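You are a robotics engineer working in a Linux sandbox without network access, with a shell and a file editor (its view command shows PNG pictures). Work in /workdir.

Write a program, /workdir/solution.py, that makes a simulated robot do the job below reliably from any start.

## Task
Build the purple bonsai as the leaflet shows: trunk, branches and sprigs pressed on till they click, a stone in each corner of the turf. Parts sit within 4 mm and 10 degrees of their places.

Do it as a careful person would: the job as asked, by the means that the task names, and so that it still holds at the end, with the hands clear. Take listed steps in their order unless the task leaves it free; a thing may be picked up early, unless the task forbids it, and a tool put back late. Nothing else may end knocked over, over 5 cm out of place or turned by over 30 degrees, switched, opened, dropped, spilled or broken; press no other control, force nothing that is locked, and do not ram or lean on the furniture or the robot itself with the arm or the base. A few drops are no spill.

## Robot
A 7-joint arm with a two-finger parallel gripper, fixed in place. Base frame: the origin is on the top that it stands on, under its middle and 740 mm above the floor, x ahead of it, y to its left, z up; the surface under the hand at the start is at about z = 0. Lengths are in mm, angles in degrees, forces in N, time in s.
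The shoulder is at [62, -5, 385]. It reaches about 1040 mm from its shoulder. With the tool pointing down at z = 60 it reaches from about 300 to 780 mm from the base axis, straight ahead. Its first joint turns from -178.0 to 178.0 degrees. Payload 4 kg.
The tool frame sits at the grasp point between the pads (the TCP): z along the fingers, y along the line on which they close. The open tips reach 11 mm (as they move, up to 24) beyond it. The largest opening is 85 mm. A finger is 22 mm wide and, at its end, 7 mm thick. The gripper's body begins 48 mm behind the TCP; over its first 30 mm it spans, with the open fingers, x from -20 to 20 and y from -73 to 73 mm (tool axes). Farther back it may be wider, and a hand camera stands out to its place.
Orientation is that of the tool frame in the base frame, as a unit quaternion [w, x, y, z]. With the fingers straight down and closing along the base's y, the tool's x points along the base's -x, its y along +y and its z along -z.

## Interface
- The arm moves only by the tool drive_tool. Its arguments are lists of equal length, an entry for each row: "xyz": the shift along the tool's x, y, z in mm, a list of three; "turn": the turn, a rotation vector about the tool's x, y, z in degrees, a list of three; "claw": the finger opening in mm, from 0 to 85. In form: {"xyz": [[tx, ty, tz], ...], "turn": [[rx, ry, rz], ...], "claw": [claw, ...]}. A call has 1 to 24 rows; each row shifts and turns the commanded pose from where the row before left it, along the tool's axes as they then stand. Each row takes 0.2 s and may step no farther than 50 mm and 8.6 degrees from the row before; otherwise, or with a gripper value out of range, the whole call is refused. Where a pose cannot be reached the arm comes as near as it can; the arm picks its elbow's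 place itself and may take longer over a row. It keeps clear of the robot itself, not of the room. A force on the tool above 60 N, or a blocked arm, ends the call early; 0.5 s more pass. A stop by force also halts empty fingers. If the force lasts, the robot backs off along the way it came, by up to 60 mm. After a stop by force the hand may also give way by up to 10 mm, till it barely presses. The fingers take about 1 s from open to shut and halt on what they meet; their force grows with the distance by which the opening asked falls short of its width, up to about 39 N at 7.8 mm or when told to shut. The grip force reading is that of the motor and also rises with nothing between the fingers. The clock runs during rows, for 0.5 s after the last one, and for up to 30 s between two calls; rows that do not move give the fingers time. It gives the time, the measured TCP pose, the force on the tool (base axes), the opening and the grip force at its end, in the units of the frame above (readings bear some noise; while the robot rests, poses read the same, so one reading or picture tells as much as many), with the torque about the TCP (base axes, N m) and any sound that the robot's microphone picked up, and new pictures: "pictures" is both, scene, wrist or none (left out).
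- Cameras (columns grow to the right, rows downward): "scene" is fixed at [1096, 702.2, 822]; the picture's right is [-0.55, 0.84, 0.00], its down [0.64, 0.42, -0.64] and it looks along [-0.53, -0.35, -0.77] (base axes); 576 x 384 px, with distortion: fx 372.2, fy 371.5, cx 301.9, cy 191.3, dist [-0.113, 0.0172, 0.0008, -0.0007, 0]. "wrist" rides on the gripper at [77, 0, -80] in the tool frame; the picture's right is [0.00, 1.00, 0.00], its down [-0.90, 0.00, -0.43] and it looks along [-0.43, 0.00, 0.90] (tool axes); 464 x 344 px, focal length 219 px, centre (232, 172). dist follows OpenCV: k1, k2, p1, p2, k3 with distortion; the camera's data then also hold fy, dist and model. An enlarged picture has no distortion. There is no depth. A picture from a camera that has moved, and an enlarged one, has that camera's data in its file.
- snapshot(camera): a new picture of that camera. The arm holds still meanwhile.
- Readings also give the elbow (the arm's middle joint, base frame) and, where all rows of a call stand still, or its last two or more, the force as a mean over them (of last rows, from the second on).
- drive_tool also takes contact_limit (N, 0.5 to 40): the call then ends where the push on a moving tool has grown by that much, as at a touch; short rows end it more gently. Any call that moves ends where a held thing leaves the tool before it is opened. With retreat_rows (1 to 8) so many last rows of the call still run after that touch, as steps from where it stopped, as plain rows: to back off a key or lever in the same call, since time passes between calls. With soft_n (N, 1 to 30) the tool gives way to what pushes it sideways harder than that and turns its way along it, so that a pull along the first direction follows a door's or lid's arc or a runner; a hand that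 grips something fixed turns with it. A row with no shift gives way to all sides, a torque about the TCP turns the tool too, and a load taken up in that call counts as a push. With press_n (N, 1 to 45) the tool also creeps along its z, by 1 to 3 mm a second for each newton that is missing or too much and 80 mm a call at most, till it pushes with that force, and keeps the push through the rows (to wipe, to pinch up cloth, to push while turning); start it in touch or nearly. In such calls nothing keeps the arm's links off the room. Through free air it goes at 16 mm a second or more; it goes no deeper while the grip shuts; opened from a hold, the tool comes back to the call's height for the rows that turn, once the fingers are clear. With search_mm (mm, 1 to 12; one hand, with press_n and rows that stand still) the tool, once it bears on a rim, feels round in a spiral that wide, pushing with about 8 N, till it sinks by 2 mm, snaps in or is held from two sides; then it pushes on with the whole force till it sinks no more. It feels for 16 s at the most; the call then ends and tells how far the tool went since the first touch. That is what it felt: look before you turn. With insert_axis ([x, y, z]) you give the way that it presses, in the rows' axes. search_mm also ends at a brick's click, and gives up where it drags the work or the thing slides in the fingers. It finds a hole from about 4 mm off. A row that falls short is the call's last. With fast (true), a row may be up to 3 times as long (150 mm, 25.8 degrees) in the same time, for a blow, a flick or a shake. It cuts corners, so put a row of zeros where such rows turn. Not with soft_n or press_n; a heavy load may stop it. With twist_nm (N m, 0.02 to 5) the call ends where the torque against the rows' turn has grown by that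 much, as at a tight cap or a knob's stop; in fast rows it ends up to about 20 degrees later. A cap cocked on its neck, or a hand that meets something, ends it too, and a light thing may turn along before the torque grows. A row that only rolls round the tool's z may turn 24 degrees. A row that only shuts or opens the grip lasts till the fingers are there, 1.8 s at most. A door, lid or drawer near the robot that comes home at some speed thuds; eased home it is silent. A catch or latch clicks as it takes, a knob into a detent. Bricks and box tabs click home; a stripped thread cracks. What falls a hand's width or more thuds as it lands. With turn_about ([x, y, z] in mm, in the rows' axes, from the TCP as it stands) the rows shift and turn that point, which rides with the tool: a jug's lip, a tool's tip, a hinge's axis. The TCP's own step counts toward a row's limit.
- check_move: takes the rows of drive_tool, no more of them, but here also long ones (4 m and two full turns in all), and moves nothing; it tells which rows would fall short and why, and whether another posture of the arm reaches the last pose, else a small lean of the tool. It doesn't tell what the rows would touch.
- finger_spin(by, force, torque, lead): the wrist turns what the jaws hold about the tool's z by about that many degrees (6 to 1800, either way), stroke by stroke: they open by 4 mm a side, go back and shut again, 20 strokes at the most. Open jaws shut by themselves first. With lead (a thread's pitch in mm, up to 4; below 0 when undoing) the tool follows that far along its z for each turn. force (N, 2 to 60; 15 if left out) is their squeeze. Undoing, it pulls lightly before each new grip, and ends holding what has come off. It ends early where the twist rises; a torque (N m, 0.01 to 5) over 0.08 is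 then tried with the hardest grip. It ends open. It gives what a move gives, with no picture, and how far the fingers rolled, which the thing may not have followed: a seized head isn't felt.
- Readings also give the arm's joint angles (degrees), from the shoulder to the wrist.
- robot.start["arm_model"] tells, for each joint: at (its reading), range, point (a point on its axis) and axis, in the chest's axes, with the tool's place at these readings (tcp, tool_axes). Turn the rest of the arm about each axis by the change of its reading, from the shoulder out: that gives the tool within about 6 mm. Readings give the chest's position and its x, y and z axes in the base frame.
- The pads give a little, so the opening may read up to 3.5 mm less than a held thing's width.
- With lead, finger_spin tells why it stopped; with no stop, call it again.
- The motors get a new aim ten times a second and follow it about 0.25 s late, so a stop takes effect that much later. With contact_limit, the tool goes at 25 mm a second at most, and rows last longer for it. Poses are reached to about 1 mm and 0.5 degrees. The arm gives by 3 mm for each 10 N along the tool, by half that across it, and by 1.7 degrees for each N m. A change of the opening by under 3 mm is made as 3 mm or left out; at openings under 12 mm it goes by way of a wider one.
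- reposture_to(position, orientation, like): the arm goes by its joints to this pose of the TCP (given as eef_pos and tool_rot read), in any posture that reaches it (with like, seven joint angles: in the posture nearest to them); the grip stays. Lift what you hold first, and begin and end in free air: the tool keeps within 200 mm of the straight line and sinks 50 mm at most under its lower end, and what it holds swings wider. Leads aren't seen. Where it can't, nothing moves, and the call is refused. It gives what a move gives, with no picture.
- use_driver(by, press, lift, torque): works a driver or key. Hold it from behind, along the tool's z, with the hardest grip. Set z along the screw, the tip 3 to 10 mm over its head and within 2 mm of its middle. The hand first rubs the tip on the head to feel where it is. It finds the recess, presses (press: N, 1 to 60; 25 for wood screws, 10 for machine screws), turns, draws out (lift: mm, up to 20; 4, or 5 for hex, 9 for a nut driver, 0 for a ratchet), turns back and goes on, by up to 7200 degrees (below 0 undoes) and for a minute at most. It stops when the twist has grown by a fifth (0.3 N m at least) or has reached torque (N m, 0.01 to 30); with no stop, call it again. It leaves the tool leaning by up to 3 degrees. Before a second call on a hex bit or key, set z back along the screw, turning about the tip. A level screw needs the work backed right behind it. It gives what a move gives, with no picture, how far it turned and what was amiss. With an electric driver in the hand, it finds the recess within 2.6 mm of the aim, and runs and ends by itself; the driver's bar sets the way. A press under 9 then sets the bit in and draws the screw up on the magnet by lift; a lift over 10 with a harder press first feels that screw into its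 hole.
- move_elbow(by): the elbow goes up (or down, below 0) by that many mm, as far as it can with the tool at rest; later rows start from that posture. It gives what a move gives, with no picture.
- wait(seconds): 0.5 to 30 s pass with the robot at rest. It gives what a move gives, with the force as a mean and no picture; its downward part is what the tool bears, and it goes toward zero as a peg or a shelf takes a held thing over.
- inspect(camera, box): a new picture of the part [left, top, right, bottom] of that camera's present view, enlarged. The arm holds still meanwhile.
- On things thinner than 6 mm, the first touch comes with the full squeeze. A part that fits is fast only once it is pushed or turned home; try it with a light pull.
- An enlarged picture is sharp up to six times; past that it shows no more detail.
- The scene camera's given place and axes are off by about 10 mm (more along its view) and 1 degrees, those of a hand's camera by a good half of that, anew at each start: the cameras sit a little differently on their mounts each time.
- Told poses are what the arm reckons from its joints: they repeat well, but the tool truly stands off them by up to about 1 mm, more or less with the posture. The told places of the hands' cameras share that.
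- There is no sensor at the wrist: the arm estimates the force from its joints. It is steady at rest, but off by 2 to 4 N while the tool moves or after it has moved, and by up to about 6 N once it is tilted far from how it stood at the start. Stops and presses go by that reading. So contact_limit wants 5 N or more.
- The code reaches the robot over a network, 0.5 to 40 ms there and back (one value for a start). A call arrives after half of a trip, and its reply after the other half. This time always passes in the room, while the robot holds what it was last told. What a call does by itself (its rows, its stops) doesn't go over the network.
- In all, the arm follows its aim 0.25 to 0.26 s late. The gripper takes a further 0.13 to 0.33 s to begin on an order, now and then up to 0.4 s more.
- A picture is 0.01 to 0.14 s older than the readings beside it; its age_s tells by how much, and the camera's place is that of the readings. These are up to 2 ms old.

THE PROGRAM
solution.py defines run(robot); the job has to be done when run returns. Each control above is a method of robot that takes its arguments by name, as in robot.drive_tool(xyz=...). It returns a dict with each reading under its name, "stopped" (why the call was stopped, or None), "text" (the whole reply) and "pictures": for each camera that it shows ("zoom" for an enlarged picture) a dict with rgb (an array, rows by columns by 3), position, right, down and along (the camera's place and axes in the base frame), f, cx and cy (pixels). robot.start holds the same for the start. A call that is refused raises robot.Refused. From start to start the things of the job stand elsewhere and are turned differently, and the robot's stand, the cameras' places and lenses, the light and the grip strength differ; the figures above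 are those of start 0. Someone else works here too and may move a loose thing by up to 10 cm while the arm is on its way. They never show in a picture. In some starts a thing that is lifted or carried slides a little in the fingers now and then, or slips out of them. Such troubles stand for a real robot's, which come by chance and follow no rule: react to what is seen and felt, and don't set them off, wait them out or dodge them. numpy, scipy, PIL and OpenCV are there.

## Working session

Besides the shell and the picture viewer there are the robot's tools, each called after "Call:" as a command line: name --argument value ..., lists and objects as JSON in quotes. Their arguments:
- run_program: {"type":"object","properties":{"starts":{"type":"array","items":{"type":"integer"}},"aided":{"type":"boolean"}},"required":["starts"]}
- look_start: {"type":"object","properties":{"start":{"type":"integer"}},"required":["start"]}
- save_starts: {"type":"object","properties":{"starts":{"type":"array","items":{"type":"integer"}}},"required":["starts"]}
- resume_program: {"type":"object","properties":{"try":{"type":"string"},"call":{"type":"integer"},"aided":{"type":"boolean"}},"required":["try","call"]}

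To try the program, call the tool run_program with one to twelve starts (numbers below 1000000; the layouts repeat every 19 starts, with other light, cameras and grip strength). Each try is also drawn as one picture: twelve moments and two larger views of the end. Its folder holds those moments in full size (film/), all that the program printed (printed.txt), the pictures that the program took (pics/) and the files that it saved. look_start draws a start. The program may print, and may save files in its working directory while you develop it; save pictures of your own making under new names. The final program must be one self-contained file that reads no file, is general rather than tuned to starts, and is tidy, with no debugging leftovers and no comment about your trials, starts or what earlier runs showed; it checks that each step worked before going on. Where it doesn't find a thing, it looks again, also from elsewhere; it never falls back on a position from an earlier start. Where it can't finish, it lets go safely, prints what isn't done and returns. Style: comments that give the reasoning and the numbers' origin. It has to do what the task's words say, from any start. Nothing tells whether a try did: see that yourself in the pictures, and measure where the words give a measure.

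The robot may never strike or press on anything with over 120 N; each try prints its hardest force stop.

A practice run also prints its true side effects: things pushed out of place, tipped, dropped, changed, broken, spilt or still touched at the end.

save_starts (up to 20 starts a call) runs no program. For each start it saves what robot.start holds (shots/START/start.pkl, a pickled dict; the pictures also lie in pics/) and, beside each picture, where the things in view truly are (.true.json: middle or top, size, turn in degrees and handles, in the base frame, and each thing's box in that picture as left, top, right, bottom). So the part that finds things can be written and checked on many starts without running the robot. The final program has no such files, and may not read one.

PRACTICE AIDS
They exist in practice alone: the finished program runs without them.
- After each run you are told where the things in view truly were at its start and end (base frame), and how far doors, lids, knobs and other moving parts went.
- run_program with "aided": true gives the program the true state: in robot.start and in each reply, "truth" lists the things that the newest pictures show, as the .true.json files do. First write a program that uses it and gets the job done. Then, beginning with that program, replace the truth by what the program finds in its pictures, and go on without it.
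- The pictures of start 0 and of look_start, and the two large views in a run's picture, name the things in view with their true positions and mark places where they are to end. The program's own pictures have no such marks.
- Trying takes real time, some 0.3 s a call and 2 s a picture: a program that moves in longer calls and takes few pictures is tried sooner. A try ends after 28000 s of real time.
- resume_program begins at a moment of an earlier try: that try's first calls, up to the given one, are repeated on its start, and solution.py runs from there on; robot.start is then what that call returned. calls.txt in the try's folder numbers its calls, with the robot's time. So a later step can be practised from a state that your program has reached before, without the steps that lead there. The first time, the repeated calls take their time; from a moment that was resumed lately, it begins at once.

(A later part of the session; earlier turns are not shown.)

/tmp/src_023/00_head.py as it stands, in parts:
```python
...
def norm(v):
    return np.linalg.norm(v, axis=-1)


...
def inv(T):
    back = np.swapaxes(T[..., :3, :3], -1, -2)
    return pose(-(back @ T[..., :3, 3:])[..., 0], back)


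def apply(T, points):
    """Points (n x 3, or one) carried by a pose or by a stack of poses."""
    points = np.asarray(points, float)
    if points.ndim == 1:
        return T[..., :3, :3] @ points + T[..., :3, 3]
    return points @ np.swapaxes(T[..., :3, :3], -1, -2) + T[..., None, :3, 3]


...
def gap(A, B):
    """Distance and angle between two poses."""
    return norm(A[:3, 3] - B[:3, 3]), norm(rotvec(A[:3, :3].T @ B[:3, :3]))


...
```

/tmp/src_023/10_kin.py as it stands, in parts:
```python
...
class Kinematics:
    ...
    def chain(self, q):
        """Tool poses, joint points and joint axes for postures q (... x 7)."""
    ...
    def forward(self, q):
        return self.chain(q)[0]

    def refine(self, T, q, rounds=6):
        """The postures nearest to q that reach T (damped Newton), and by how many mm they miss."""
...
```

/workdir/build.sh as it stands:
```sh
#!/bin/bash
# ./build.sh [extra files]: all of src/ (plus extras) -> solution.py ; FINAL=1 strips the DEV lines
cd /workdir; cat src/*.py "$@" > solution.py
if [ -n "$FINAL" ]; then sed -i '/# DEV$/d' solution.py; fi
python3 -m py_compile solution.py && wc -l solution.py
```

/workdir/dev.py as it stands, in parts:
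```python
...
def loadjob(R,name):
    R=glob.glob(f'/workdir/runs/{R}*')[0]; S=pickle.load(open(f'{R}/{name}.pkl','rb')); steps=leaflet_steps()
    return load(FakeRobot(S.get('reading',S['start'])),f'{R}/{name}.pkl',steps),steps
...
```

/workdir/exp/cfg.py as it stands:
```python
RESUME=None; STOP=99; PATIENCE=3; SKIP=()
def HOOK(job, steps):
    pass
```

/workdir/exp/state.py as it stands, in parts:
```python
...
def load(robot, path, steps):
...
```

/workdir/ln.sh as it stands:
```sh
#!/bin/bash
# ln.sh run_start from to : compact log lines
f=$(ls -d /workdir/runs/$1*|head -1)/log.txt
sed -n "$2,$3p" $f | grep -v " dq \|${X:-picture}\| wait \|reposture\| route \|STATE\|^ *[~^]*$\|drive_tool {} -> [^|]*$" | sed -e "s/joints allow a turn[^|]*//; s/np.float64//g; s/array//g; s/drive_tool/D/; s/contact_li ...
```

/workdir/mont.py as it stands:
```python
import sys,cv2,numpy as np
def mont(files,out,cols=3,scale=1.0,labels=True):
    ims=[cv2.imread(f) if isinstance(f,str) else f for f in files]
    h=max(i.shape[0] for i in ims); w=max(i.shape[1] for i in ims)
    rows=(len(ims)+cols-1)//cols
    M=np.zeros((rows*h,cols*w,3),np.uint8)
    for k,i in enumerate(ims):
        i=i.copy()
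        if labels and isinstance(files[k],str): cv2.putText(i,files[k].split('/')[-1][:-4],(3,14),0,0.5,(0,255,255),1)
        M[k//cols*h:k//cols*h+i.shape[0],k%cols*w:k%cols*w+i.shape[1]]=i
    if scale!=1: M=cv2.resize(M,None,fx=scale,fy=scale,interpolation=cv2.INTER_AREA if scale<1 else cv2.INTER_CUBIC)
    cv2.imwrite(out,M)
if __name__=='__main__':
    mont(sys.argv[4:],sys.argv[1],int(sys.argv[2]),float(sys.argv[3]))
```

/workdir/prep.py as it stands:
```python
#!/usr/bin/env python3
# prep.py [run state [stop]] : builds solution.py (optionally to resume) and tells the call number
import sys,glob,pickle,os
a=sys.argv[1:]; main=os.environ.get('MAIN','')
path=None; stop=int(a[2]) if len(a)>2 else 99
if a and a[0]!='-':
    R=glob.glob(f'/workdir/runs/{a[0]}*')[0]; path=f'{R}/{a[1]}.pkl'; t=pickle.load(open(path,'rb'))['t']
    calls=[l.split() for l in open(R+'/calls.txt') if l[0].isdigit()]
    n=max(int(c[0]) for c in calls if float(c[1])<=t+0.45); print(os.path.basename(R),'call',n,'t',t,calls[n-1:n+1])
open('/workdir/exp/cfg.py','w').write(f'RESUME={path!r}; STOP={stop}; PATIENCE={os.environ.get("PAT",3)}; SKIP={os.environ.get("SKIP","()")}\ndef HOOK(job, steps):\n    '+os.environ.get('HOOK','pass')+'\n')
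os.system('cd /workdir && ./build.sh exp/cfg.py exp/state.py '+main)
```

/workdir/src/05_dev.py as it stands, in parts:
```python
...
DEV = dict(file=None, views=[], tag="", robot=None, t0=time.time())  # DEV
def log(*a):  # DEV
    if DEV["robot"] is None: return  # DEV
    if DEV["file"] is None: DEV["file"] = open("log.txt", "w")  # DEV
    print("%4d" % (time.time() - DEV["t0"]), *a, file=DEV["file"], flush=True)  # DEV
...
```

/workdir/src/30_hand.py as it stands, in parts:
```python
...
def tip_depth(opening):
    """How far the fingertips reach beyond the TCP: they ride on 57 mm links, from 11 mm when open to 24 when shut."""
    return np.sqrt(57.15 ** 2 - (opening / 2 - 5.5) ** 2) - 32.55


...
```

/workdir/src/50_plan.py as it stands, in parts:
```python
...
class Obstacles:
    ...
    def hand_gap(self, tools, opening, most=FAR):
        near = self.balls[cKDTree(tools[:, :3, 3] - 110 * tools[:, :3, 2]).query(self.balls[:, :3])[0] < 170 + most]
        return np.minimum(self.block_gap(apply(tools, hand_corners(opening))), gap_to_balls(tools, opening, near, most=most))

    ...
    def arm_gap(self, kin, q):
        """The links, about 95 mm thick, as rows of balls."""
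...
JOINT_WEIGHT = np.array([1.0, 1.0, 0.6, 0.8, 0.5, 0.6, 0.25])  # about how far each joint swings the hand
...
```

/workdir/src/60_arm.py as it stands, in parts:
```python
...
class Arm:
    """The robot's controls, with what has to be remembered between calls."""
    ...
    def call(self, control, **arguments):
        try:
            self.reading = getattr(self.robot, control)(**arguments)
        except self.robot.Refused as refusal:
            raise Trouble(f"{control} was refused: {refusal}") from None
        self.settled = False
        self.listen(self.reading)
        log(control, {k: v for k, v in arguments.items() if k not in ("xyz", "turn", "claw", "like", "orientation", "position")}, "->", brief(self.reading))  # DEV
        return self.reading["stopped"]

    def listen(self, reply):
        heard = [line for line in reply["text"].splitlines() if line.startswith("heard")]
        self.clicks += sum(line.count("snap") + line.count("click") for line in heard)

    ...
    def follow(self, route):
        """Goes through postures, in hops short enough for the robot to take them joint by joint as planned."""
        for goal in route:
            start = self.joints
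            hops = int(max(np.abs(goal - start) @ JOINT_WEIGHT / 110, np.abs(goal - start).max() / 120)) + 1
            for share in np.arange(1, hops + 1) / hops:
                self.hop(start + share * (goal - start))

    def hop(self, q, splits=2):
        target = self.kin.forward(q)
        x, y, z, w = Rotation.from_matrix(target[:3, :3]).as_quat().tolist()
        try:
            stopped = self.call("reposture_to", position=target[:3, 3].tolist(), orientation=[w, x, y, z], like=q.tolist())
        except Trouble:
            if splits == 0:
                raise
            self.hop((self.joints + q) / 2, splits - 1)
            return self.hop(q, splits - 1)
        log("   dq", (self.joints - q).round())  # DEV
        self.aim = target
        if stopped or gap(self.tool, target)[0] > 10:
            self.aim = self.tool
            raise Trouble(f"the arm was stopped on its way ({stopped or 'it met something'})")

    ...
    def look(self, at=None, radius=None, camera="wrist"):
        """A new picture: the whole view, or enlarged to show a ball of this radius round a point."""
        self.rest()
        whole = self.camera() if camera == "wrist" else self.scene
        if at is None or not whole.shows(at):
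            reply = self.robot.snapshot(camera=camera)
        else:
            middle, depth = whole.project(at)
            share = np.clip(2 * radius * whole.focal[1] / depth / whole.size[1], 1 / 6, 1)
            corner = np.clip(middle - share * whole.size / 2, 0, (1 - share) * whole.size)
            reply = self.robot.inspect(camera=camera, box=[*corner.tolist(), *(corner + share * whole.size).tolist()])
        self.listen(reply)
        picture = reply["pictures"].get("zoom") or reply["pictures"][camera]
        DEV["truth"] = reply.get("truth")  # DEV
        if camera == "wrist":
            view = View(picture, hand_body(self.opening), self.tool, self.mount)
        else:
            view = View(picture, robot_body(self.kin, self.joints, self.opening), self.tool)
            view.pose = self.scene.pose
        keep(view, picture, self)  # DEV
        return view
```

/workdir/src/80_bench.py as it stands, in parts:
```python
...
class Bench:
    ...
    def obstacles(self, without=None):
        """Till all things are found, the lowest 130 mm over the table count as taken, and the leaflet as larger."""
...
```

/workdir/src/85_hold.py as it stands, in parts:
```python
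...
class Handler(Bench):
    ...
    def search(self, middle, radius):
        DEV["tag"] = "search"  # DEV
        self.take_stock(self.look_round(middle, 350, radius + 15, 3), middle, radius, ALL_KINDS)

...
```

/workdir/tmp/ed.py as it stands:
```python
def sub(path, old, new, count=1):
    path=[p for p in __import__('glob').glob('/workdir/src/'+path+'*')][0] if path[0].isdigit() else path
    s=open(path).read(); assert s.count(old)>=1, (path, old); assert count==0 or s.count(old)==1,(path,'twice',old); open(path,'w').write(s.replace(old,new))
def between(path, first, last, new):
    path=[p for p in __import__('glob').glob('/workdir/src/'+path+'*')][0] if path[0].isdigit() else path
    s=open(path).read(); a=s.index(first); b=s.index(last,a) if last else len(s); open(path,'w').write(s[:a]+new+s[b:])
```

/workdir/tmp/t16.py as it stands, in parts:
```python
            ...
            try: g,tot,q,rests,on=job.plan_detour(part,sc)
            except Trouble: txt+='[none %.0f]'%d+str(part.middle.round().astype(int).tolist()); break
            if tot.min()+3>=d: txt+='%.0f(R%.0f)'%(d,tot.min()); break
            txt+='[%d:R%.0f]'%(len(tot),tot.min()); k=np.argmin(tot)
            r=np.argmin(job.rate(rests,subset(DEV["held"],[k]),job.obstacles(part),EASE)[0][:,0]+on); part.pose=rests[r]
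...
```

```bash
cd /workdir && ls runs/026_start0/film runs/027_start0/film | tr '\n' ' '; cat runs/026_start0/calls.txt | tr '\n' ';'; cat > tmp/w1.py <<'E'
from dev import *
job,steps=loadjob('025_start0','trouble1')
kin=job.kin
W=np.array([4.6,32.7,-9.3,102.3,25.4,-7.7,46.9]); G=pickle.load(open('tmp/G.pkl','rb')); B=job.arm.joints
TW,TG,TB=kin.forward(np.array([W,G,B]))
print(gap(TW,TG))
for s in np.arange(0,1.01,.1):
    print('%.1f'%s,np.array(gap(kin.forward(W+s*(G-W)),TB)),np.array(gap(between(TW,TG,s),TB)))
E
python tmp/w1.py
```

```text
runs/026_start0/film: 00_0s.png 01_9s.png 02_15s.png 03_22s.png 04_29s.png 05_35s.png 06_42s.png 07_49s.png 08_58s.png 09_69s.png 10_75s.png 11_79s.png  runs/027_start0/film: 00_0s.png 01_22s.png 02_55s.png 03_78s.png 04_131s.png 05_170s.png 06_231s.png 07_288s.png 08_360s.png 09_455s.png 10_591s.png 11_704s.png 1 1.5 s drive_tool;2 3.2 s drive_tool;3 9.0 s reposture_to;4 14.7 s reposture_to;5 15.4 s reposture_to;6 16.2 s reposture_to;7 22.2 s reposture_to;8 25.6 s reposture_to;9 29.0 s reposture_to;10 35.0 s reposture_to;11 38.4 s reposture_to;12 41.7 s reposture_to;13 45.3 s reposture_to;14 48.8 s reposture_to;15 52.1 s reposture_to;16 58.1 s reposture_to;17 60.3 s reposture_to;18 62.6 s reposture_to;19 68.6 s reposture_to;20 72.1 s reposture_to;21 75.4 s reposture_to;22 78.7 s reposture_to;(np.float64(270.9374826208439), np.float64(111.85957553290417))
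0.0 [91.78 37.43] [91.78 37.43]
0.1 [62.47 29.59] [66.13 27.14]
0.2 [35.53 23.63] [42.32 17.92]
0.3 [20.21 21.36] [26.01 12.45]
0.4 [35.12 23.97] [32.09 15.43]
0.5 [60.12 30.27] [53.4  23.88]
0.6 [86.15 38.51] [78.37 33.94]
0.7 [111.86  47.69] [104.4   44.53]
0.8 [136.89  57.35] [130.87  55.35]
0.9 [161.08  67.26] [157.55  66.28]
1.0 [184.35  77.27] [184.35  77.27]
```

```bash
cd /workdir && cat > exp/rep.py <<'E'
def run(robot):
    DEV["robot"] = robot
    S = pickle.load(open("/workdir/runs/025_start0/trouble1.pkl", "rb"))
    class R: start = S["start"]
    arm = Arm(R); arm.robot = robot; arm.reading = robot.start
    G = pickle.load(open("/workdir/tmp/G.pkl", "rb"))
    W = arm.joints
    arm.call("wait", seconds=0.5)
    def go(q,name):
        t=arm.reading["t"]; q0=arm.joints
        try: arm.hop(q,0)
        except Trouble as e: log("fail",e)
        log("##",name,"dt %.1f"%(arm.reading["t"]-t),"maxd %.0f"%np.abs(q-q0).max(),"dq",(arm.joints-q).round(), "LEANT" if "leant" in arm.reading["text"] else "")
    def slow(q):
        q0=arm.joints; n=int(np.abs(q-q0).max()/25)+1
        for s in np.arange(1,n+1)/n: go(q0+s*(q-q0),"  slow")
    e=np.eye(7)
    go((W+G)/2,"half 1"); go(G,"half 2"); slow(W)
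    go(W+110*e[6],"roll"); slow(W)
    slow(W+16*e[5]); go(G,"no crossing"); slow(W)
    slow(W+12*e[0]); go(G+12*e[0],"aside"); slow(W)
    go(G-60*e[6],"less roll"); slow(W)
    go(G,"same")
E
MAIN=exp/rep.py ./prep.py - -
```

```text
2494 solution.py
```

Call:
resume_program --try "025_start0" --call 420

```text
start 0: the program ran to its end; ended at 774 s after 31 calls; force stops 1, the hardest at 83 N; side effects: tree forked is still touched; picture: runs/028_start0/film.png
truly, at the start (base frame, mm): tree planter middle [520.0, 240.0, 41.0], turned 180.0 degrees; marble stone middle [475.0, 112.0, 10.0], turned 51.0 degrees; marble stone middle [510.0, 390.0, 10.0], turned -35.0 degrees; marble stone middle [563.0, 132.0, 10.0], turned 49.0 degrees; marble stone middle [377.0, 359.0, 10.0], turned -33.0 degrees; wrapped trunk middle [884.0, 372.0, 45.0], turned -109.0 degrees; long branch middle [885.0, 226.0, 50.0], turned -174.0 degrees; short branch middle [598.0, 395.0, 26.0], turned -100.0 degrees; forked branch middle [732.0, 135.0, 23.0], turned 127.0 degrees; round sprig middle [43.0, 350.0, 21.0], turned 30.0 degrees; round sprig middle [343.0, 189.0, 21.0], turned 171.0 degrees; round sprig middle [76.0, 444.0, 21.0], turned -176.0 degrees; round sprig middle [358.0, 291.0, 21.0], turned -80.0 degrees; round sprig middle [220.0, 317.0, 44.0], turned 180.0 degrees; round sprig middle [379.0, 436.0, 21.0], turned -139.0 degrees; round sprig middle [263.0, 455.0, 21.0], turned 144.0 degrees
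truly, at the end (base frame, mm): tree planter middle [523.0, 224.0, 41.0], turned 172.0 degrees; marble stone middle [458.0, 262.0, 66.0], turned 173.0 degrees; marble stone middle [602.0, 252.0, 66.0], turned 177.0 degrees; marble stone middle [447.0, 198.0, 66.0], turned 165.0 degrees; marble stone middle [596.0, 185.0, 66.0], turned 177.0 degrees; wrapped trunk middle [530.0, 206.0, 153.0], turned 172.0 degrees; long branch middle [620.0, 210.0, 163.0], turned 172.0 degrees; short branch middle [452.0, 235.0, 182.0], turned 171.0 degrees; forked branch middle [753.0, 164.0, 237.0], turned -49.0 degrees; round sprig middle [43.0, 350.0, 21.0], turned 30.0 degrees; round sprig middle [343.0, 189.0, 21.0], turned 171.0 degrees; round sprig middle [76.0, 444.0, 21.0], turned -176.0 degrees; round sprig middle [358.0, 291.0, 21.0], turned -80.0 degrees; round sprig middle [220.0, 317.0, 44.0], turned 180.0 degrees; round sprig middle [379.0, 436.0, 21.0], turned -139.0 degrees; round sprig middle [263.0, 455.0, 21.0], turned 144.0 degrees
```

```bash
cd /workdir && grep "##\|fail" runs/028_start0/log.txt | cut -c1-120
```

```text
  10 ## half 1 dt 3.3 maxd 55 dq [-1.  0. -2.  0.  4.  0. -4.] 
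  13 ## half 2 dt 3.5 maxd 59 dq [-1.  0. -2. -0.  3.  1. -3.] 
  15 ##   slow dt 1.9 maxd 22 dq [-1. -0. -1.  0.  1.  0. -1.] 
  16 ##   slow dt 1.8 maxd 20 dq [-1.  0. -1.  0.  1.  0. -1.] 
  18 ##   slow dt 1.8 maxd 21 dq [-0. -0. -0.  0.  0.  0.  0.] 
  20 ##   slow dt 1.7 maxd 22 dq [  1.  -0.   1.   0. -10.  -0.  10.] 
  22 ##   slow dt 2.3 maxd 32 dq [-1.  0. -1. -0. -2.  0.  3.] 
  27 ## roll dt 6.3 maxd 107 dq [ 1. -0.  1. -0.  3.  0. -4.] 
  29 ##   slow dt 1.9 maxd 21 dq [ 1. -0.  1. -0.  4.  0. -4.] 
  31 ##   slow dt 1.8 maxd 17 dq [-1.  0. -1. -0.  1.  0. -1.] 
  32 ##   slow dt 1.7 maxd 20 dq [-0.  0. -0. -0. -1.  1.  1.] 
  34 ##   slow dt 1.8 maxd 23 dq [ 0. -0.  1. -0.  4. -0. -4.] 
  36 ##   slow dt 1.8 maxd 17 dq [-0.  0. -0.  0. -1. -0.  1.] 
  37 ##   slow dt 1.5 maxd 16 dq [-0.  0. -0. -0. -0.  0.  1.] 
  43 ## no crossing dt 6.2 maxd 109 dq [-1.  0. -2.  0.  3.  0. -3.] 
  45 ##   slow dt 1.9 maxd 22 dq [-1.  0. -1.  0.  2. -0. -1.] 
  47 ##   slow dt 1.8 maxd 20 dq [-0.  0. -0.  0.  1. -0. -1.] 
  48 ##   slow dt 1.8 maxd 20 dq [-0.  0. -0.  0.  3. -0. -2.] 
  50 ##   slow dt 1.8 maxd 19 dq [-0. -0.  0. -0. -8.  0.  8.] 
  52 ##   slow dt 2.2 maxd 29 dq [-0.  0. -1.  0. -4.  0.  4.] 
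  53 ##   slow dt 1.4 maxd 12 dq [-1.  0. -1.  0. -4.  0.  5.] 
  60 fail the arm was stopped on its way (the force on the tool passed its limit at 83 N (the readings are from after th
  60 ## aside dt 5.4 maxd 105 dq [-10.   1. -15. -17.  -2.  19. -12.] 
  62 ##   slow dt 2.0 maxd 24 dq [-1.  0. -1. -0.  2.  0. -1.] 
  64 ##   slow dt 2.0 maxd 23 dq [-0.  0. -1. -0.  2.  0. -1.] 
  66 ##   slow dt 1.9 maxd 23 dq [ 1. -0.  2.  0. -4. -0.  3.] 
  67 ##   slow dt 2.0 maxd 28 dq [ 0. -0.  0.  0. -0. -0.  0.] 
  70 ## less roll dt 3.3 maxd 50 dq [-1.  0. -2. -0.  3.  0. -2.] 
  72 ##   slow dt 2.1 maxd 24 dq [-0.  0. -0.  0.  1. -0. -1.] 
  74 ##   slow dt 1.9 maxd 23 dq [ 0. -0.  0.  0.  0.  0. -1.] 
  77 fail the arm was stopped on its way (the arm was blocked (upper arm on something outside); the commanded pose is no
  77 ## same dt 3.7 maxd 111 dq [-31.  -3. -44.  -2.   6.  -8. -67.] LEANT
```

```bash
cd /workdir && grep -A1 "leant\|83 N" runs/028_start0/log.txt | grep repost | cut -c1-120; cat > tmp/w1.py <<'E'
from dev import *
job,steps=loadjob('025_start0','trouble1')
kin=job.kin
W=np.array([4.6,32.7,-9.3,102.3,25.4,-7.7,46.9]); G=pickle.load(open('tmp/G.pkl','rb')); B=job.arm.joints
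TW,TG,TB=kin.forward(np.array([W,G,B]))
q=W.copy()
for s in np.arange(0,1.01,.025):
    q,m=kin.refine(between(TW,TG,s),q,10)
    if round(s*40)%4==0: print('%.1f'%s,q.round(),round(float(m),1))
print(B)
E
python tmp/w1.py
```

```text
  60 reposture_to {} -> t755 [642.3, 238.7, 168.2] F[-2.2, 0.7, 1.4] w11.5 stops so far: 1, the hardest at 83 N | stoppe
  62 reposture_to {} -> t757 [682.9, 219.3, 195.0] F[-1.0, -0.7, 0.4] w11.5 stops so far: 1, the hardest at 83 N
  64 reposture_to {} -> t759 [712.6, 201.6, 232.8] F[-1.0, -0.6, 1.0] w11.5 stops so far: 1, the hardest at 83 N
  66 reposture_to {} -> t760 [728.6, 185.0, 279.8] F[-0.3, -0.5, -0.2] w11.5 stops so far: 1, the hardest at 83 N
  67 reposture_to {} -> t762 [730.3, 172.0, 333.6] F[-0.6, 0.2, 0.2] w11.5 stops so far: 1, the hardest at 83 N
  70 reposture_to {} -> t766 [634.1, 79.5, 97.9] F[-0.2, 0.5, 0.1] w11.5 stops so far: 1, the hardest at 83 N
  72 reposture_to {} -> t768 [701.3, 125.8, 198.0] F[-1.1, 0.0, -0.1] w11.5 stops so far: 1, the hardest at 83 N
  74 reposture_to {} -> t770 [730.4, 172.1, 333.8] F[-1.1, -0.6, 0.3] w11.5 stops so far: 1, the hardest at 83 N
  77 reposture_to {} -> t774 [714.2, 171.4, 263.1] F[-5.3, 24.5, 16.2] w11.5 the upper arm leant on something, up to 93 
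0.0 [  5.  33.  -9. 102.  25.  -8.  47.] 0.0
0.1 [ -6.  36. -22. 101.  36.  -2.  52.] 0.0
0.2 [-15.  40. -34.  99.  43.   7.  60.] 0.0
0.3 [-20.  45. -42.  96.  47.  15.  71.] 0.0
0.4 [-23.  49. -47.  94.  49.  24.  82.] 0.0
0.5 [-23.  52. -50.  91.  51.  31.  91.] 0.0
0.6 [-22.  54. -50.  89.  53.  37. 100.] 0.0
0.7 [-20.  57. -50.  87.  55.  43. 108.] 0.0
0.8 [-17.  59. -49.  86.  58.  47. 115.] 0.0
0.9 [-14.  60. -47.  86.  61.  51. 121.] 0.0
1.0 [-11.  62. -44.  86.  65.  54. 126.] 0.0
[-19.4  51.5 -43.5  81.9  19.4  31.5  98.1]
```

```bash
cd /workdir && cat > tmp/w1.py <<'E'
from dev import *
job,steps=loadjob('025_start0','trouble1')
kin=job.kin; ob=job.obstacles()
for q1 in (-5,-10,-15,-20):
  for q2 in (45,50):
    q=np.array([q1,q2,-35,50,20,40,0.])
    T,P,A=kin.chain(q); print(q1,q2,apply(inv(job.table),P[3]),T[:3,3],ob.arm_gap(kin,q[None]),ob.hand_gap(T[None],12))
E
python tmp/w1.py
```

```text
-5 45 [136.62 528.51 684.89] [862.74 184.84 495.02] [40.] [40.]
-5 50 [111.67 530.5  658.04] [869.34 184.26 426.32] [40.] [40.]
-10 45 [140.36 553.98 684.89] [875.81 114.17 495.02] [40.] [40.]
-10 50 [115.67 558.14 658.04] [882.33 113.02 426.32] [40.] [40.]
-15 45 [146.29 579.03 684.89] [882.66  42.63 495.02] [20.97] [40.]
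-15 50 [122.06 585.32 658.04] [889.06  40.91 426.32] [14.68] [40.]
-20 45 [154.39 603.46 684.89] [883.26 -29.23 495.02] [-3.46] [40.]
-20 50 [130.8  611.84 658.04] [889.48 -31.5  426.32] [-11.84] [40.]
```

```bash
cd /workdir && cat > exp/rep.py <<'E'
def run(robot):
    DEV["robot"] = robot
    S = pickle.load(open("/workdir/runs/025_start0/trouble1.pkl", "rb"))
    class R: start = S["start"]
    arm = Arm(R); arm.robot = robot; arm.reading = robot.start
    arm.call("wait", seconds=0.5)
    def go(q,name):
        t=arm.reading["t"]; q0=arm.joints
        try: arm.hop(q,0)
        except Trouble as e: log("fail")
        leant=[l for l in arm.reading["text"].splitlines() if "leant" in l]
        if name or leant: log("##",name,"dt %.1f"%(arm.reading["t"]-t),"maxd %.0f"%np.abs(q-q0).max(),"dq",(arm.joints-q).round(), leant[0][-12:] if leant else "")
    def slow(q,step=25,name=""):
        q0=arm.joints; n=int(np.abs(q-q0).max()/step)+1
        for s in np.arange(1,n+1)/n: go(q0+s*(q-q0),name)
    P=lambda *w: np.array([-13,50,-35,50,*w],float)
    slow(np.array([5,30,-10,70,20,20,40.]))
    for name,a,b,step in [("A roll",P(20,40,-55),P(20,40,55),200),("B q5",P(-50,40,0),P(60,40,0),200),("C cross",P(20,-30,0),P(20,40,0),200),
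                     ("F near",P(20,15,-55),P(20,15,55),200),("E hops",P(20,-8,-55),P(20,34,55),30),("D",P(20,-8,-55),P(20,34,55),200),("G flip",P(-55,-20,55),P(55,20,-55),200)]:
        slow(a); slow(b,step,name); slow(b); slow(a,step,name+" back")
E
MAIN=exp/rep.py ./prep.py - -
```

```text
2491 solution.py
```

Call:
resume_program --try "025_start0" --call 420

```text
start 0: the program ran to its end; ended at 828 s after 54 calls; force stops 0; side effects: tree forked is still touched; picture: runs/029_start0/film.png
truly, at the start (base frame, mm): tree planter middle [520.0, 240.0, 41.0], turned 180.0 degrees; marble stone middle [475.0, 112.0, 10.0], turned 51.0 degrees; marble stone middle [510.0, 390.0, 10.0], turned -35.0 degrees; marble stone middle [563.0, 132.0, 10.0], turned 49.0 degrees; marble stone middle [377.0, 359.0, 10.0], turned -33.0 degrees; wrapped trunk middle [884.0, 372.0, 45.0], turned -109.0 degrees; long branch middle [885.0, 226.0, 50.0], turned -174.0 degrees; short branch middle [598.0, 395.0, 26.0], turned -100.0 degrees; forked branch middle [732.0, 135.0, 23.0], turned 127.0 degrees; round sprig middle [43.0, 350.0, 21.0], turned 30.0 degrees; round sprig middle [343.0, 189.0, 21.0], turned 171.0 degrees; round sprig middle [76.0, 444.0, 21.0], turned -176.0 degrees; round sprig middle [358.0, 291.0, 21.0], turned -80.0 degrees; round sprig middle [220.0, 317.0, 44.0], turned 180.0 degrees; round sprig middle [379.0, 436.0, 21.0], turned -139.0 degrees; round sprig middle [263.0, 455.0, 21.0], turned 144.0 degrees
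truly, at the end (base frame, mm): tree planter middle [520.0, 240.0, 41.0], turned 180.0 degrees; marble stone middle [449.0, 274.0, 66.0], turned 178.0 degrees; marble stone middle [594.0, 274.0, 66.0], turned -180.0 degrees; marble stone middle [447.0, 206.0, 66.0], turned 176.0 degrees; marble stone middle [594.0, 206.0, 66.0], turned 180.0 degrees; wrapped trunk middle [529.0, 223.0, 153.0], turned 180.0 degrees; long branch middle [618.0, 239.0, 163.0], turned 179.0 degrees; short branch middle [449.0, 241.0, 182.0], turned 178.0 degrees; forked branch middle [982.0, 10.0, 487.0], turned 174.0 degrees; round sprig middle [43.0, 350.0, 21.0], turned 30.0 degrees; round sprig middle [343.0, 189.0, 21.0], turned 171.0 degrees; round sprig middle [76.0, 444.0, 21.0], turned -176.0 degrees; round sprig middle [358.0, 291.0, 21.0], turned -80.0 degrees; round sprig middle [220.0, 317.0, 44.0], turned 180.0 degrees; round sprig middle [379.0, 436.0, 21.0], turned -139.0 degrees; round sprig middle [263.0, 455.0, 21.0], turned 144.0 degrees
```

```bash
cd /workdir && grep "##\|fail" runs/029_start0/log.txt | cut -c1-120
```

```text
  23 ## A roll dt 6.8 maxd 110 dq [-1.  0. -2.  0.  2.  0. -1.] 
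  31 ## A roll back dt 6.9 maxd 110 dq [ 1. -0.  2. -0. -2.  0.  1.] 
  42 ## B q5 dt 6.3 maxd 110 dq [ 0. -0.  1.  0. -0. -0. -0.] 
  49 ## B q5 back dt 6.3 maxd 110 dq [-0.  0. -1. -0.  2. -0. -1.] 
  59 ## C cross dt 4.2 maxd 70 dq [ 1. -0.  2.  0. -2.  0.  1.] 
  64 ## C cross back dt 4.2 maxd 70 dq [-0.  0. -0.  0.  0. -0. -0.] 
  74 ## F near dt 6.1 maxd 108 dq [-0.  0. -1. -0.  2.  0. -2.] 
  81 ## F near back dt 6.2 maxd 108 dq [ 0. -0.  1. -0. -4.  0.  3.] 
  86 ## E hops dt 2.2 maxd 26 dq [ 0.  0.  0. -0. -1.  0.  1.] 
  87 ## E hops dt 2.0 maxd 26 dq [ 0. -0.  0.  0.  1. -0. -1.] 
  89 ## E hops dt 2.0 maxd 27 dq [-0.  0.  0.  0. -0.  0.  0.] 
  91 ## E hops dt 2.2 maxd 26 dq [ 0.  0.  0. -0. -0.  0.  0.] 
  94 ## E hops back dt 2.0 maxd 28 dq [ 0. -0.  1.  0. -1. -0.  1.] 
  95 ## E hops back dt 2.2 maxd 28 dq [ 0. -0.  1. -0. -1.  0.  1.] 
  98 ## E hops back dt 2.0 maxd 28 dq [ 0. -0.  0. -0. -8.  0.  8.] 
 100 ## E hops back dt 2.1 maxd 36 dq [-0.  0. -2.  0. -3.  0.  4.] 
 107 ## D dt 6.2 maxd 106 dq [-0.  0. -1.  0.  1. -0. -1.] 
 114 ## D back dt 6.3 maxd 109 dq [-1.  0. -2.  0. -5.  0.  7.] 
 123 fail
 123 ## G flip dt 0.0 maxd 110 dq [   2.   -1.    5.    0. -110.  -38.  106.] 
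 132 fail
 132 ## G flip back dt 0.0 maxd 108 dq [   1.   -1.    3.    0.  106.   39. -108.] 
```

```bash
cd /workdir && grep -n "refus" runs/029_start0/calls.txt | head -3; grep -rh "refused" runs/*/log.txt runs/*/printed.txt 2>/dev/null | cut -c1-300 | sort | uniq -c | sort -rn | head -5; grep -c . runs/029_start0/calls.txt; tail -8 runs/029_start0/calls.txt
```

```text
      5 refused it found no way there; nothing moved
      3 trouble drive_tool was refused: 85.1 is not a number from 0 to 85
472
465 814.6 s reposture_to
466 816.3 s reposture_to
467 818.1 s reposture_to
468 820.1 s reposture_to
469 821.9 s reposture_to
470 824.0 s reposture_to
471 825.8 s reposture_to
472 827.6 s reposture_to
```

```bash
cd /workdir && cat tmp/ed.py; cat > tmp/e1.py <<'E'
from ed import *
sub('60','''        """Goes through postures, in hops short enough for the robot to take them joint by joint as planned."""
        for goal in route:
            start = self.joints
            hops = int(max(np.abs(goal - start) @ JOINT_WEIGHT / 110, np.abs(goal - start).max() / 120)) + 1
''','''        """Goes through postures in short hops. On a long one the robot may choose a way of its own, which takes no
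        account of the room."""
        for goal in route:
            start = self.joints
            hops = int(max(np.abs(goal - start) @ JOINT_WEIGHT / 70, np.abs(goal - start).max() / 45)) + 1
''')
sub('60','''        try:
            stopped = self.call("reposture_to"''','''        t0, q0 = self.reading["t"] + time.process_time() - DEV.get("cpu", 0), self.joints  # DEV
        try:
            stopped = self.call("reposture_to"''')
sub('60','''        except Trouble:
            if splits == 0:''','''        except Trouble:
            log("   REFUSED hop", q0, q)  # DEV
            if splits == 0:''')
sub('60','''        log("   dq", (self.joints - q).round())  # DEV''','''        log("   dq", (self.joints - q).round(), "dt %.1f" % (self.reading["t"] - t0), q0.round(), q.round())  # DEV''')
sub('60','''        self.settled = False
        self.listen''','''        self.settled = False
        DEV["cpu"] = time.process_time()  # DEV
        self.listen''')
sub('60','''        self.listen(reply)
        picture =''','''        self.listen(reply)
        self.reading = dict(self.reading, t=reply.get("t", self.reading["t"])); DEV["cpu"] = time.process_time()  # DEV
        picture =''')
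E
cd tmp && python e1.py; cd ..; ./ln.sh 025_start1 794 925
```

```text
def sub(path, old, new, count=1):
    path=[p for p in __import__('glob').glob('/workdir/src/'+path+'*')][0] if path[0].isdigit() else path
    s=open(path).read(); assert s.count(old)>=1, (path, old); assert count==0 or s.count(old)==1,(path,'twice',old); open(path,'w').write(s.replace(old,new))
def between(path, first, last, new):
    path=[p for p in __import__('glob').glob('/workdir/src/'+path+'*')][0] if path[0].isdigit() else path
    s=open(path).read(); a=s.index(first); b=s.index(last,a) if last else len(s); open(path,'w').write(s[:a]+new+s[b:])
 621 ===== short branch
 621 ranks [22.6]
 629 short branch [((1.67), (0.67), ([679., 280., 20.])), ((1.15), (0.26), ([678., 281., 21.])), ((0.78), (0.16), ([675., 269., 28.])), ((0.6), (0.09), ([682., 281., 34.]))]
 629 stock [('short', 679, 280, 20, 53)] 12
 629 located match 0.70 433
 629 truth [680.0, 279.0, 21.0] 80.0 53 err [-0.3 0.9 -0.4] az 79 tilt 53
 629 pick 1 seat 16 both 0 best inf
 629 detour 12.4 4 30
 634 grip 1 cost 12.4 width 17.0 z in part [-0. 0.7 -0.7] at [ 43.3 -44. 62.4] z [ 0.1 -0.3 -0.9]
 634 sharpened 0.4 0.3 match 0.67 763
 634 truth [680.0, 279.0, 21.0] 80.0 53 err [ 0. 0.6 -0.3] az 79 tilt 53
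 636 D {'cl': 7} -> t732 [690.1, 294.2, 69.1] F[3.9, 1.8, 0.3] w28.9 
 641 D {'cl': 25} -> t736 [704.6, 279.7, 104.1] F[3.4, 2.1, 0.5] w11.0 
 644 in hand tries 29 score 0.12
 644 in hand [0. 0. 0.] [0. 0. 0.] match 0.17 242
 644 truth [690.0, 272.0, 56.0] 98.0 41 err [-0.1 -7.1 -3.1] az 79 tilt 52
 644 TROUBLE the short branch is not to be made out in the fingers
 644 bring [40.4 40.4 40.5 40.5] 16
 647 TROUBLE the arm was stopped on its way (the held thing left the tool; 
 658 short branch [((0.03), (0.1), ([869., 392., 57.])), ((-0.09), (0.05), ([851., 397., 65.])), ((-0.08), (0.05), ([852., 399., 64.])), ((-0.11), (0.05), ([840., 379., 71.]))]
 659 short branch [((1.13), (0.27), ([508., 256., 84.])), ((1.08), (0.25), ([491., 246., 80.])), ((1.05), (0.22), ([504., 258., 84.])), ((1.05), (0.25), ([504., 255., 89.]))]
 660 forked branch [((1.12), (0.27), ([500., 268., 91.])), ((1.11), (0.27), ([500., 262., 88.])), ((0.99), (0.19), ([504., 248., 80.])), ((1.1), (0.27), ([504., 249., 82.]))]
 660 stock [('sprig', 431, 350, 21, 90)] 11
 682 follow planter [(([526.7, 234.7, -0.7]), (0.6617336152219874)), (([526.5, 234.9, -0.2]), (0.6546610169491526))]
 683 leaflet match 0.9522673031026253 [-0.4 5.7 0. ]
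 685 sprig board [221.1 280.5] score 0.89
 687 branch board [836.2 256. ] score 1.51
 696 short branch [((0.24), (0.04), ([1200., 190., 68.])), ((0.24), (0.05), ([1193., 225., 62.])), ((0.2), (0.01), ([1213., 242., 52.])), ((0.19), (0.0), ([1213., 228., 67.]))]
 697 forked branch [((0.92), (0.66), ([798., 74., 21.])), ((0.92), (0.67), ([798., 75., 23.]))]
 699 short branch [((0.75), (0.33), ([576., 259., 82.])), ((0.64), (0.19), ([575., 261., 78.])), ((0.67), (0.23), ([574., 260., 86.])), ((0.63), (0.22), ([586., 260., 86.]))]
 699 stock [('sprig', 209, 103, 21, 90), ('sprig', 51, 399, 21, 90), ('sprig', 236, 472, 21, 90), ('sprig', 196, 255, 35, 90), ('sprig', 317, 116, 33, 180), ('sprig', 270, 240, 35, 90), ('sprig', 434,
 699 TROUBLE no short branch is to be found
```

```bash
cd /workdir && cat > tmp/w2.py <<'E'
from dev import *
import re
num=lambda s:np.array([float(x) for x in re.findall(r'-?\d+\.?\d*',s)])
rows=[]
for f in sorted(glob.glob('runs/02[0-5]*/log.txt')):
    step=None;g=None
    for l in open(f):
        if '=====' in l: step=l.split('=====')[1].strip()
        m=re.search(r' grip \d+ cost .*width (\S+) z in part \[(.*?)\] at \[(.*?)\]',l)
        if m: g=(float(m[1]),num(m[2]),num(m[3])); w=None; tr=[]
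        if g and 'truth' in l: tr.append(l)
        m=re.search(r"contact_limit': 25.* w([\d.]+)",l)
        if m and g: w=float(m[1])
        m=re.search(r' in hand \[(.*?)\] \[(.*?)\] match (\S+)',l)
        if m and g:
            if step and 'branch' in step and 'sprig' not in step:
                pad=g[2]+g[1]*(tip_depth(g[0])-7)
                rows.append((step[:5],pad.round(),g[0],w,round(norm(num(m[2]))),round(norm(num(m[1]))),float(m[3])))
            g=None
for r in sorted(rows,key=lambda r:(r[0],round(r[1][0]/10),r[1][1])): print(*r)
E
python tmp/w2.py; sed -n '/^def hold_play/,$p' src/72_find_parts.py
```

```text
forke [-3. -4. 20.] 24.0 20.8 3 1 0.64
forke [-3. -4. 20.] 24.0 20.3 2 1 0.68
forke [-3. -4. 20.] 24.0 20.3 3 1 0.67
forke [-3. -4. 20.] 24.0 20.3 3 1 0.7
forke [-3. -4. 20.] 24.0 20.3 2 1 0.67
forke [-3. -4. 20.] 24.0 20.8 3 1 0.64
forke [ 0.  0. 15.] 21.0 20.9 1 1 0.72
forke [ 0.  0. 15.] 21.0 20.6 2 0 0.74
forke [-1.  1. 15.] 21.0 20.6 1 1 0.68
forke [-1.  1. 15.] 21.0 20.9 1 0 0.68
forke [-1.  1. 15.] 21.0 20.7 1 1 0.7
forke [ 5.  2. 12.] 21.0 20.8 1 1 0.62
forke [ 5.  2. 12.] 21.0 20.8 1 1 0.64
forke [ 5.  2. 12.] 21.0 20.8 1 1 0.64
forke [ 5.  2. 12.] 21.0 20.8 0 1 0.63
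forke [ 5.  2. 12.] 21.0 20.8 0 1 0.6
forke [ 5.  2. 12.] 21.0 20.8 1 2 0.6
forke [ 5.  2. 12.] 21.0 20.8 0 1 0.59
forke [ 5.  2. 12.] 21.0 20.8 0 1 0.64
forke [ 5.  2. 12.] 21.0 20.8 0 1 0.62
forke [ 5.  2. 12.] 21.0 20.8 1 1 0.64
forke [ 5.  2. 12.] 21.0 20.8 1 1 0.56
forke [ 5.  2. 12.] 21.0 20.8 1 1 0.65
forke [ 5.  2. 12.] 21.0 20.8 1 1 0.62
forke [ 5.  2. 12.] 21.0 20.8 1 1 0.62
forke [ 5.  2. 12.] 21.0 20.8 0 1 0.59
forke [ 5.  2. 12.] 21.0 20.8 1 1 0.62
forke [ 5.  2. 12.] 21.0 20.8 0 1 0.62
forke [ 5.  2. 12.] 21.0 20.8 1 1 0.62
forke [ 5.  2. 12.] 21.0 20.8 1 1 0.58
forke [ 5.  2. 12.] 21.0 20.8 0 1 0.59
forke [ 5.  2. 12.] 21.0 20.8 1 1 0.61
forke [ 5.  2. 12.] 21.0 20.8 1 1 0.6
forke [ 5.  2. 12.] 21.0 20.8 0 1 0.61
forke [-4.  4. 20.] 21.0 20.5 2 2 0.69
forke [-2.  4. 18.] 24.0 21.3 3 3 0.74
forke [-4.  4. 20.] 21.0 20.9 2 1 0.71
forke [-4.  4. 18.] 21.0 20.3 1 2 0.71
forke [-4.  4. 18.] 21.0 20.3 1 2 0.71
forke [25. 31. 54.] 11.0 11.0 2 2 0.77
forke [ 29. -35.  58.] 11.0 11.7 5 7 0.63
forke [ 31. -33.  58.] 11.0 11.2 2 3 0.8
forke [ 31. -32.  61.] 11.0 11.7 0 2 0.59
forke [ 30. -31.  64.] 11.0 11.2 1 1 0.61
forke [ 30. -29.  58.] 11.0 11.2 1 1 0.6
forke [26. 30. 52.] 11.0 11.5 1 2 0.68
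forke [26. 30. 54.] 11.0 11.2 1 1 0.73
forke [28. 31. 53.] 14.0 11.5 18 8 0.83
forke [26. 32. 53.] 11.0 11.5 0 0 0.32
forke [27. 35. 53.] 11.0 11.7 10 11 0.31
forke [53. -3. 25.] 10.0 12.5 2 2 0.77
long  [-4. -4. 20.] 21.0 20.7 3 1 0.78
long  [-5. -2. 20.] 21.0 20.9 1 1 0.78
long  [-5. -1. 20.] 21.0 20.5 1 1 0.88
long  [-0.  0. 15.] 21.0 20.6 1 1 0.71
long  [-0.  0. 15.] 21.0 20.9 0 1 0.68
long  [-0.  0. 15.] 21.0 20.8 0 1 0.74
long  [-0.  0. 15.] 21.0 20.9 0 0 0.73
long  [-1.  0. 15.] 21.0 20.6 0 1 0.85
long  [-0.  0. 15.] 21.0 20.6 0 0 0.69
long  [-1.  0. 15.] 21.0 20.6 1 1 0.85
long  [-0.  0. 15.] 21.0 20.6 1 1 0.66
long  [ 0.  0. 15.] 21.0 20.9 0 2 0.77
long  [-0.  0. 15.] 21.0 20.9 0 2 0.7
long  [-0.  0. 15.] 21.0 20.8 3 2 0.86
long  [-0.  0. 15.] 21.0 20.7 0 1 0.65
long  [-1.  1. 15.] 21.0 20.8 1 2 0.87
long  [18. -1. 32.] 15.0 14.0 4 2 0.8
long  [19. -0. 36.] 15.0 14.0 2 2 0.76
short [-3. -4. 20.] 24.0 20.9 3 1 0.62
short [-4. -4. 18.] 21.0 20.5 2 2 0.75
short [-4. -4. 18.] 21.0 20.5 1 1 0.76
short [-4. -4. 18.] 21.0 20.9 2 2 0.65
short [-4. -4. 18.] 21.0 20.9 1 1 0.73
short [-4. -4. 18.] 21.0 20.9 1 2 0.78
short [-4. -4. 18.] 21.0 20.5 2 2 0.73
short [-4. -4. 18.] 21.0 20.9 1 0 0.73
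short [-4. -4. 18.] 21.0 20.9 2 1 0.68
short [-4. -4. 18.] 21.0 20.5 1 0 0.74
short [ 0.  0. 16.] 21.0 20.6 1 2 0.65
short [ 0.  0. 16.] 21.0 20.6 1 1 0.59
short [ 0.  0. 16.] 21.0 20.6 0 2 0.64
short [ 0.  0. 16.] 21.0 20.6 1 1 0.83
short [ 0.  0. 16.] 21.0 20.6 1 1 0.63
short [ 0.  0. 16.] 21.0 20.9 2 1 0.73
short [ 0.  0. 16.] 21.0 20.9 0 1 0.72
short [ 0.  0. 16.] 21.0 20.6 0 1 0.71
short [ 0.  0. 16.] 21.0 20.6 1 1 0.8
short [ 0.  0. 16.] 21.0 20.8 1 2 0.7
short [ 0.  0. 16.] 21.0 20.7 1 1 0.75
short [ 40. -35.  52.] 14.0 11.8 17 22 0.67
short [ 43. -32.  50.] 17.0 11.0 0 0 0.17
short [38. 20. 44.] 10.0 8.1 3 3 0.85
short [42. 34. 54.] 11.0 11.2 2 2 0.71
short [41. 34. 58.] 11.0 11.2 6 7 0.81
short [42. 35. 54.] 11.0 11.7 9 11 0.38
short [45. 36. 59.] 14.0 11.7 4 7 0.45
def hold_play(kind):
    """How far from where it was pinched a part is mostly found. A crown rolls, a stone's flat sides keep it level."""
    return np.array({SPRIG: [2, 0.8, 2, 3, 5, 3], STONE: [1, 0.8, 1, 1.5, 2, 5]}.get(kind, [1.2, 0.8, 1.2, 3, 5, 3]), float)


def presence(part, views):
    """From -1 to 1, how well the views show a part where it is thought to be."""
    if part.kind is STONE:
        twin = Part(STONE, part.pose, (1, 1, 0.5, 1, 1, 3))
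        fit([twin], views)
        return 2 * twin.match - 0.6
    if part.kind is SPRIG:
        return np.mean([crown_votes(view, apply(part.pose, CROWN)[None])[0] for view in views])
    points = apply(part.pose, probes_of(part.kind)[0][1])
    return np.mean([open_mean(view, view.probe("black", points, 6), points) for view in views])


def find_in_hand(held, view, opening):
    """The pads centre a part, but it may roll between them, turn or slide. If it is not found near where it is
    thought to be, fits start from farther and farther off."""
    kind, play, pinch = held.kind, hold_play(held.kind), np.array([0, 0, tip_depth(opening) - 9])
    if kind is SPRIG:
        held.shape = sprig_shape(min(opening / 40, 1))
        held.pose = pose(held.pose[:3, 3], frame_zy(held.pose[:3, 2], EY))
        pinch = apply(held.pose, CROWN)
    if kind is STONE and opening < 29:  # it has turned its narrow side to the pads
        across = held.pose[:3, 1] * np.sign(held.pose[1, 1])
        held.pose = nudged(held.pose, np.r_[0, -held.middle[1], 0, np.degrees(np.cross(across, EY))], held.middle)
    random, trials = np.random.default_rng(0), []
    for count, scatter in ((1, 0), (8, 1), (20, 2)):
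        for six in scatter * random.normal(size=(count, 6)) * play * [1.5, 0.4, 1.5, 1.7, 1.7, 1.7]:
            trial = Body(held.shape, nudged(held.pose, six, pinch), max(1, scatter) * play, True, apply(inv(held.pose), pinch))
            fit([trial], [view], (6, 5, 4, 3, 2, 1.2, 0.8, 0.6))
            moved = np.r_[apply(trial.pose, trial.pivot) - pinch, rotvec(trial.pose[:3, :3] @ held.pose[:3, :3].T)] / play
            trials.append((trial.match * min(trial.seen / 14, 1) - 0.015 * norm(moved), trial))
        score, best = max(trials, key=lambda trial: trial[0])
        if score > (0.7 if kind is SPRIG else 0.5):
            break
    log("   in hand tries", len(trials), "score %.2f" % score)  # DEV
    if score > 0.25:
        held.pose, held.pivot = best.pose, best.pivot
    held.match, held.seen = best.match, best.seen
    return score > 0.25
```

```bash
cd /workdir && sed -n 840,848p runs/025_start1/log.txt | cut -c1-250; X=zzz ./ln.sh 025_start2 887 1090 | grep -v "picture\|truth\|located\|sharpened\| D {\|tries" | cut -c1-170; ./ln.sh 025_start4 1292 1325; ./ln.sh 025_start4 505 560 | grep -v " D {"
```

```text
 644 STATE trouble0 t 737.4
 644 bring [40.4 40.4 40.5 40.5] 16
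 644 route 2 miss 0.0 [47. 73. -0. 37. 16. 82. -7.]
 646 reposture_to {} -> t740 [752.2, 377.2, 296.4] F[2.3, 2.4, 0.6] w11.0 
 646    dq [-0.  1. -0. -1.  0.  1. -0.]
 647 reposture_to {} -> t742 [593.2, 413.0, 134.5] F[0.3, 1.6, -2.3] w0.0 stopped: the held thing left the tool; the commanded pose is now the measured one
 647    dq [-1. -0.  2. -4. -0.  0.  2.]
 647 TROUBLE the arm was stopped on its way (the held thing left the tool; the commanded pose is now the measured one)
 647 STATE trouble1 t 742.1
 668 ===== forked branch
 668 ranks [21.]
 676 forked branch [((1.63), (0.61), ([844., 128., 34.])), ((1.6), (0.58), ([843., 127., 35.]))]
 676 stock [('forke', 844, 128, 34, 59)] 11
 676 pick 9 seat 8 both 0 best inf
 677 detour 9.7 62 33
 679 grip 0 cost 9.7 width 21.0 z in part [ 0.6 -0.6 -0.5] at [-14. 14. 26.4] z [ 0.2 0.3 -0.9]
 688 in hand [-0.4 -1.6 1.3] [-0.3 0.4 0.4] match 0.71 346
 688 bring [ 8.4 27.6 27.8 28.9] 21
 705 laid down at [ 1. 0.2 -0.2] [580.6 370.2 4.1] [0.3 0.3 0.9] tilt 24
 708 ranks [5.7]
 714 forked branch [((1.67), (0.64), ([612., 411., 20.])), ((1.03), (0.18), ([606., 406., 24.]))]
 714 stock [('forke', 612, 411, 20, 59)] 11
 714 pick 2 seat 8 both 0 best inf
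 715 detour 14.3 50 53
 722 grip 0 cost 14.3 width 24.0 z in part [ 0.5 0.5 -0.7] at [-12.1 -12.7 32.5] z [ 0.3 -0.3 -0.9]
 733 in hand [ 0.1 -0.5 0.7] [-0.6 2.2 -2.5] match 0.64 330
 733 bring [11.9 12. 12.6 14.4] 26
 749 laid down at [ 0.7 1.2 -0.1] [620.7 438.6 4.1] [ 0.1 -0.4 0.9] tilt 24
 752 ranks [9.5]
 757 forked branch [((1.66), (0.65), ([648., 391., 21.])), ((1.03), (0.21), ([647., 396., 26.])), ((0.93), (0.18), ([646., 384., 26.])), ((0.88), (0.18), ([643., 388., 26
 757 stock [('forke', 648, 391, 21, 59)] 11
 757 pick 1 seat 8 both 0 best inf
 768 detour 20.2 73 335
 775 grip 8 cost 20.2 width 11.0 z in part [ 0.2 0.9 -0.5] at [ 26.1 -46.4 72.9] z [ 0.1 0. -1. ]
 782 in hand [-0.4 -1.2 -0.4] [-0.2 -0.3 0.4] match 0.61 227
 782 bring [17. 17.2 17.2 17.3] 281
 791 laid down at [-0.3 0.3 0.5] [643.5 432.4 4.1] [-0.1 -0.4 0.9] tilt 24
 793 ranks [13.7]
 798 forked branch [((1.76), (0.73), ([592., 410., 18.])), ((1.21), (0.23), ([593., 409., 23.])), ((0.8), (0.14), ([595., 416., 32.])), ((0.79), (0.12), ([591., 411., 29.
 798 stock [('forke', 592, 410, 18, 59)] 11
 798 pick 0 seat 8 both 0 best inf
 812 detour 25.0 70 393
 820 grip 10 cost 25.0 width 11.0 z in part [ 0.3 0.1 -1. ] at [21.8 32.8 71. ] z [ 0.8 -0.4 -0.5]
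 827 in hand [-1.5 -8.7 7. ] [ 9.4 -2.5 -1.9] match 0.31 336
 828 bring [22.2 22.3 22.3 22.3] 184
 835 laid down at [ 0.5 0.5 -1.7] [666.1 392.6 4.1] [-0.4 -0.1 0.9] tilt 24
 836 TROUBLE the forked branch does not come to lie in a useful way
 957 ===== sprig 3 on the forked branch
 958 ranks [ 5.8 1.7 3.1 1.8 5. 4.4 2.9 60. 60. ]
 962 stock [('sprig', 351, 383, 21, 90)] 9
 962 located match 1.00 41
 962 truth [353.0, 306.0, 21.0] -48.0 90 err [-0.6 80. -0.2] az 167 tilt 90
 962 pick 13 seat 696 both 13 best 2.6
 966 grip 211 cost 2.6 width 42.0 z in part [ 0.2 -0.8 -0.5] at [-4.2 15.9 52.5] z [-0.3 -0.4 -0.8]
 967 TROUBLE the sprig has been moved
 356 grip 17 cost 12.0 width 27.0 z in part [-0.8 -0.5 -0. ] at [ 13.7 53.3 100.9] z [ 0.9 0. -0.5]
 358 sharpened 0.6 0.7 match 0.61 790
 358 truth [902.0, 431.0, 41.0] -173.0 96 err [ 0.6 -0.7 -0.8] az -173 tilt 96
 368 in hand tries 29 score 0.14
 368 in hand [0. 0. 0.] [0. 0. 0.] match 0.25 304
 368 truth [922.0, 442.0, 76.0] 175.0 82 err [ -0.4 -12. -2.8] az -173 tilt 95
 368 TROUBLE the trunk is not to be made out in the fingers
 368 bring [41. 41. 41.1 42.5] 31
 425 laid down at [-0.4 0.4 12.8] [440.7 323.4 15.5] [0.7 0.7 0. ] tilt 89
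 427 ranks [24.4]
```

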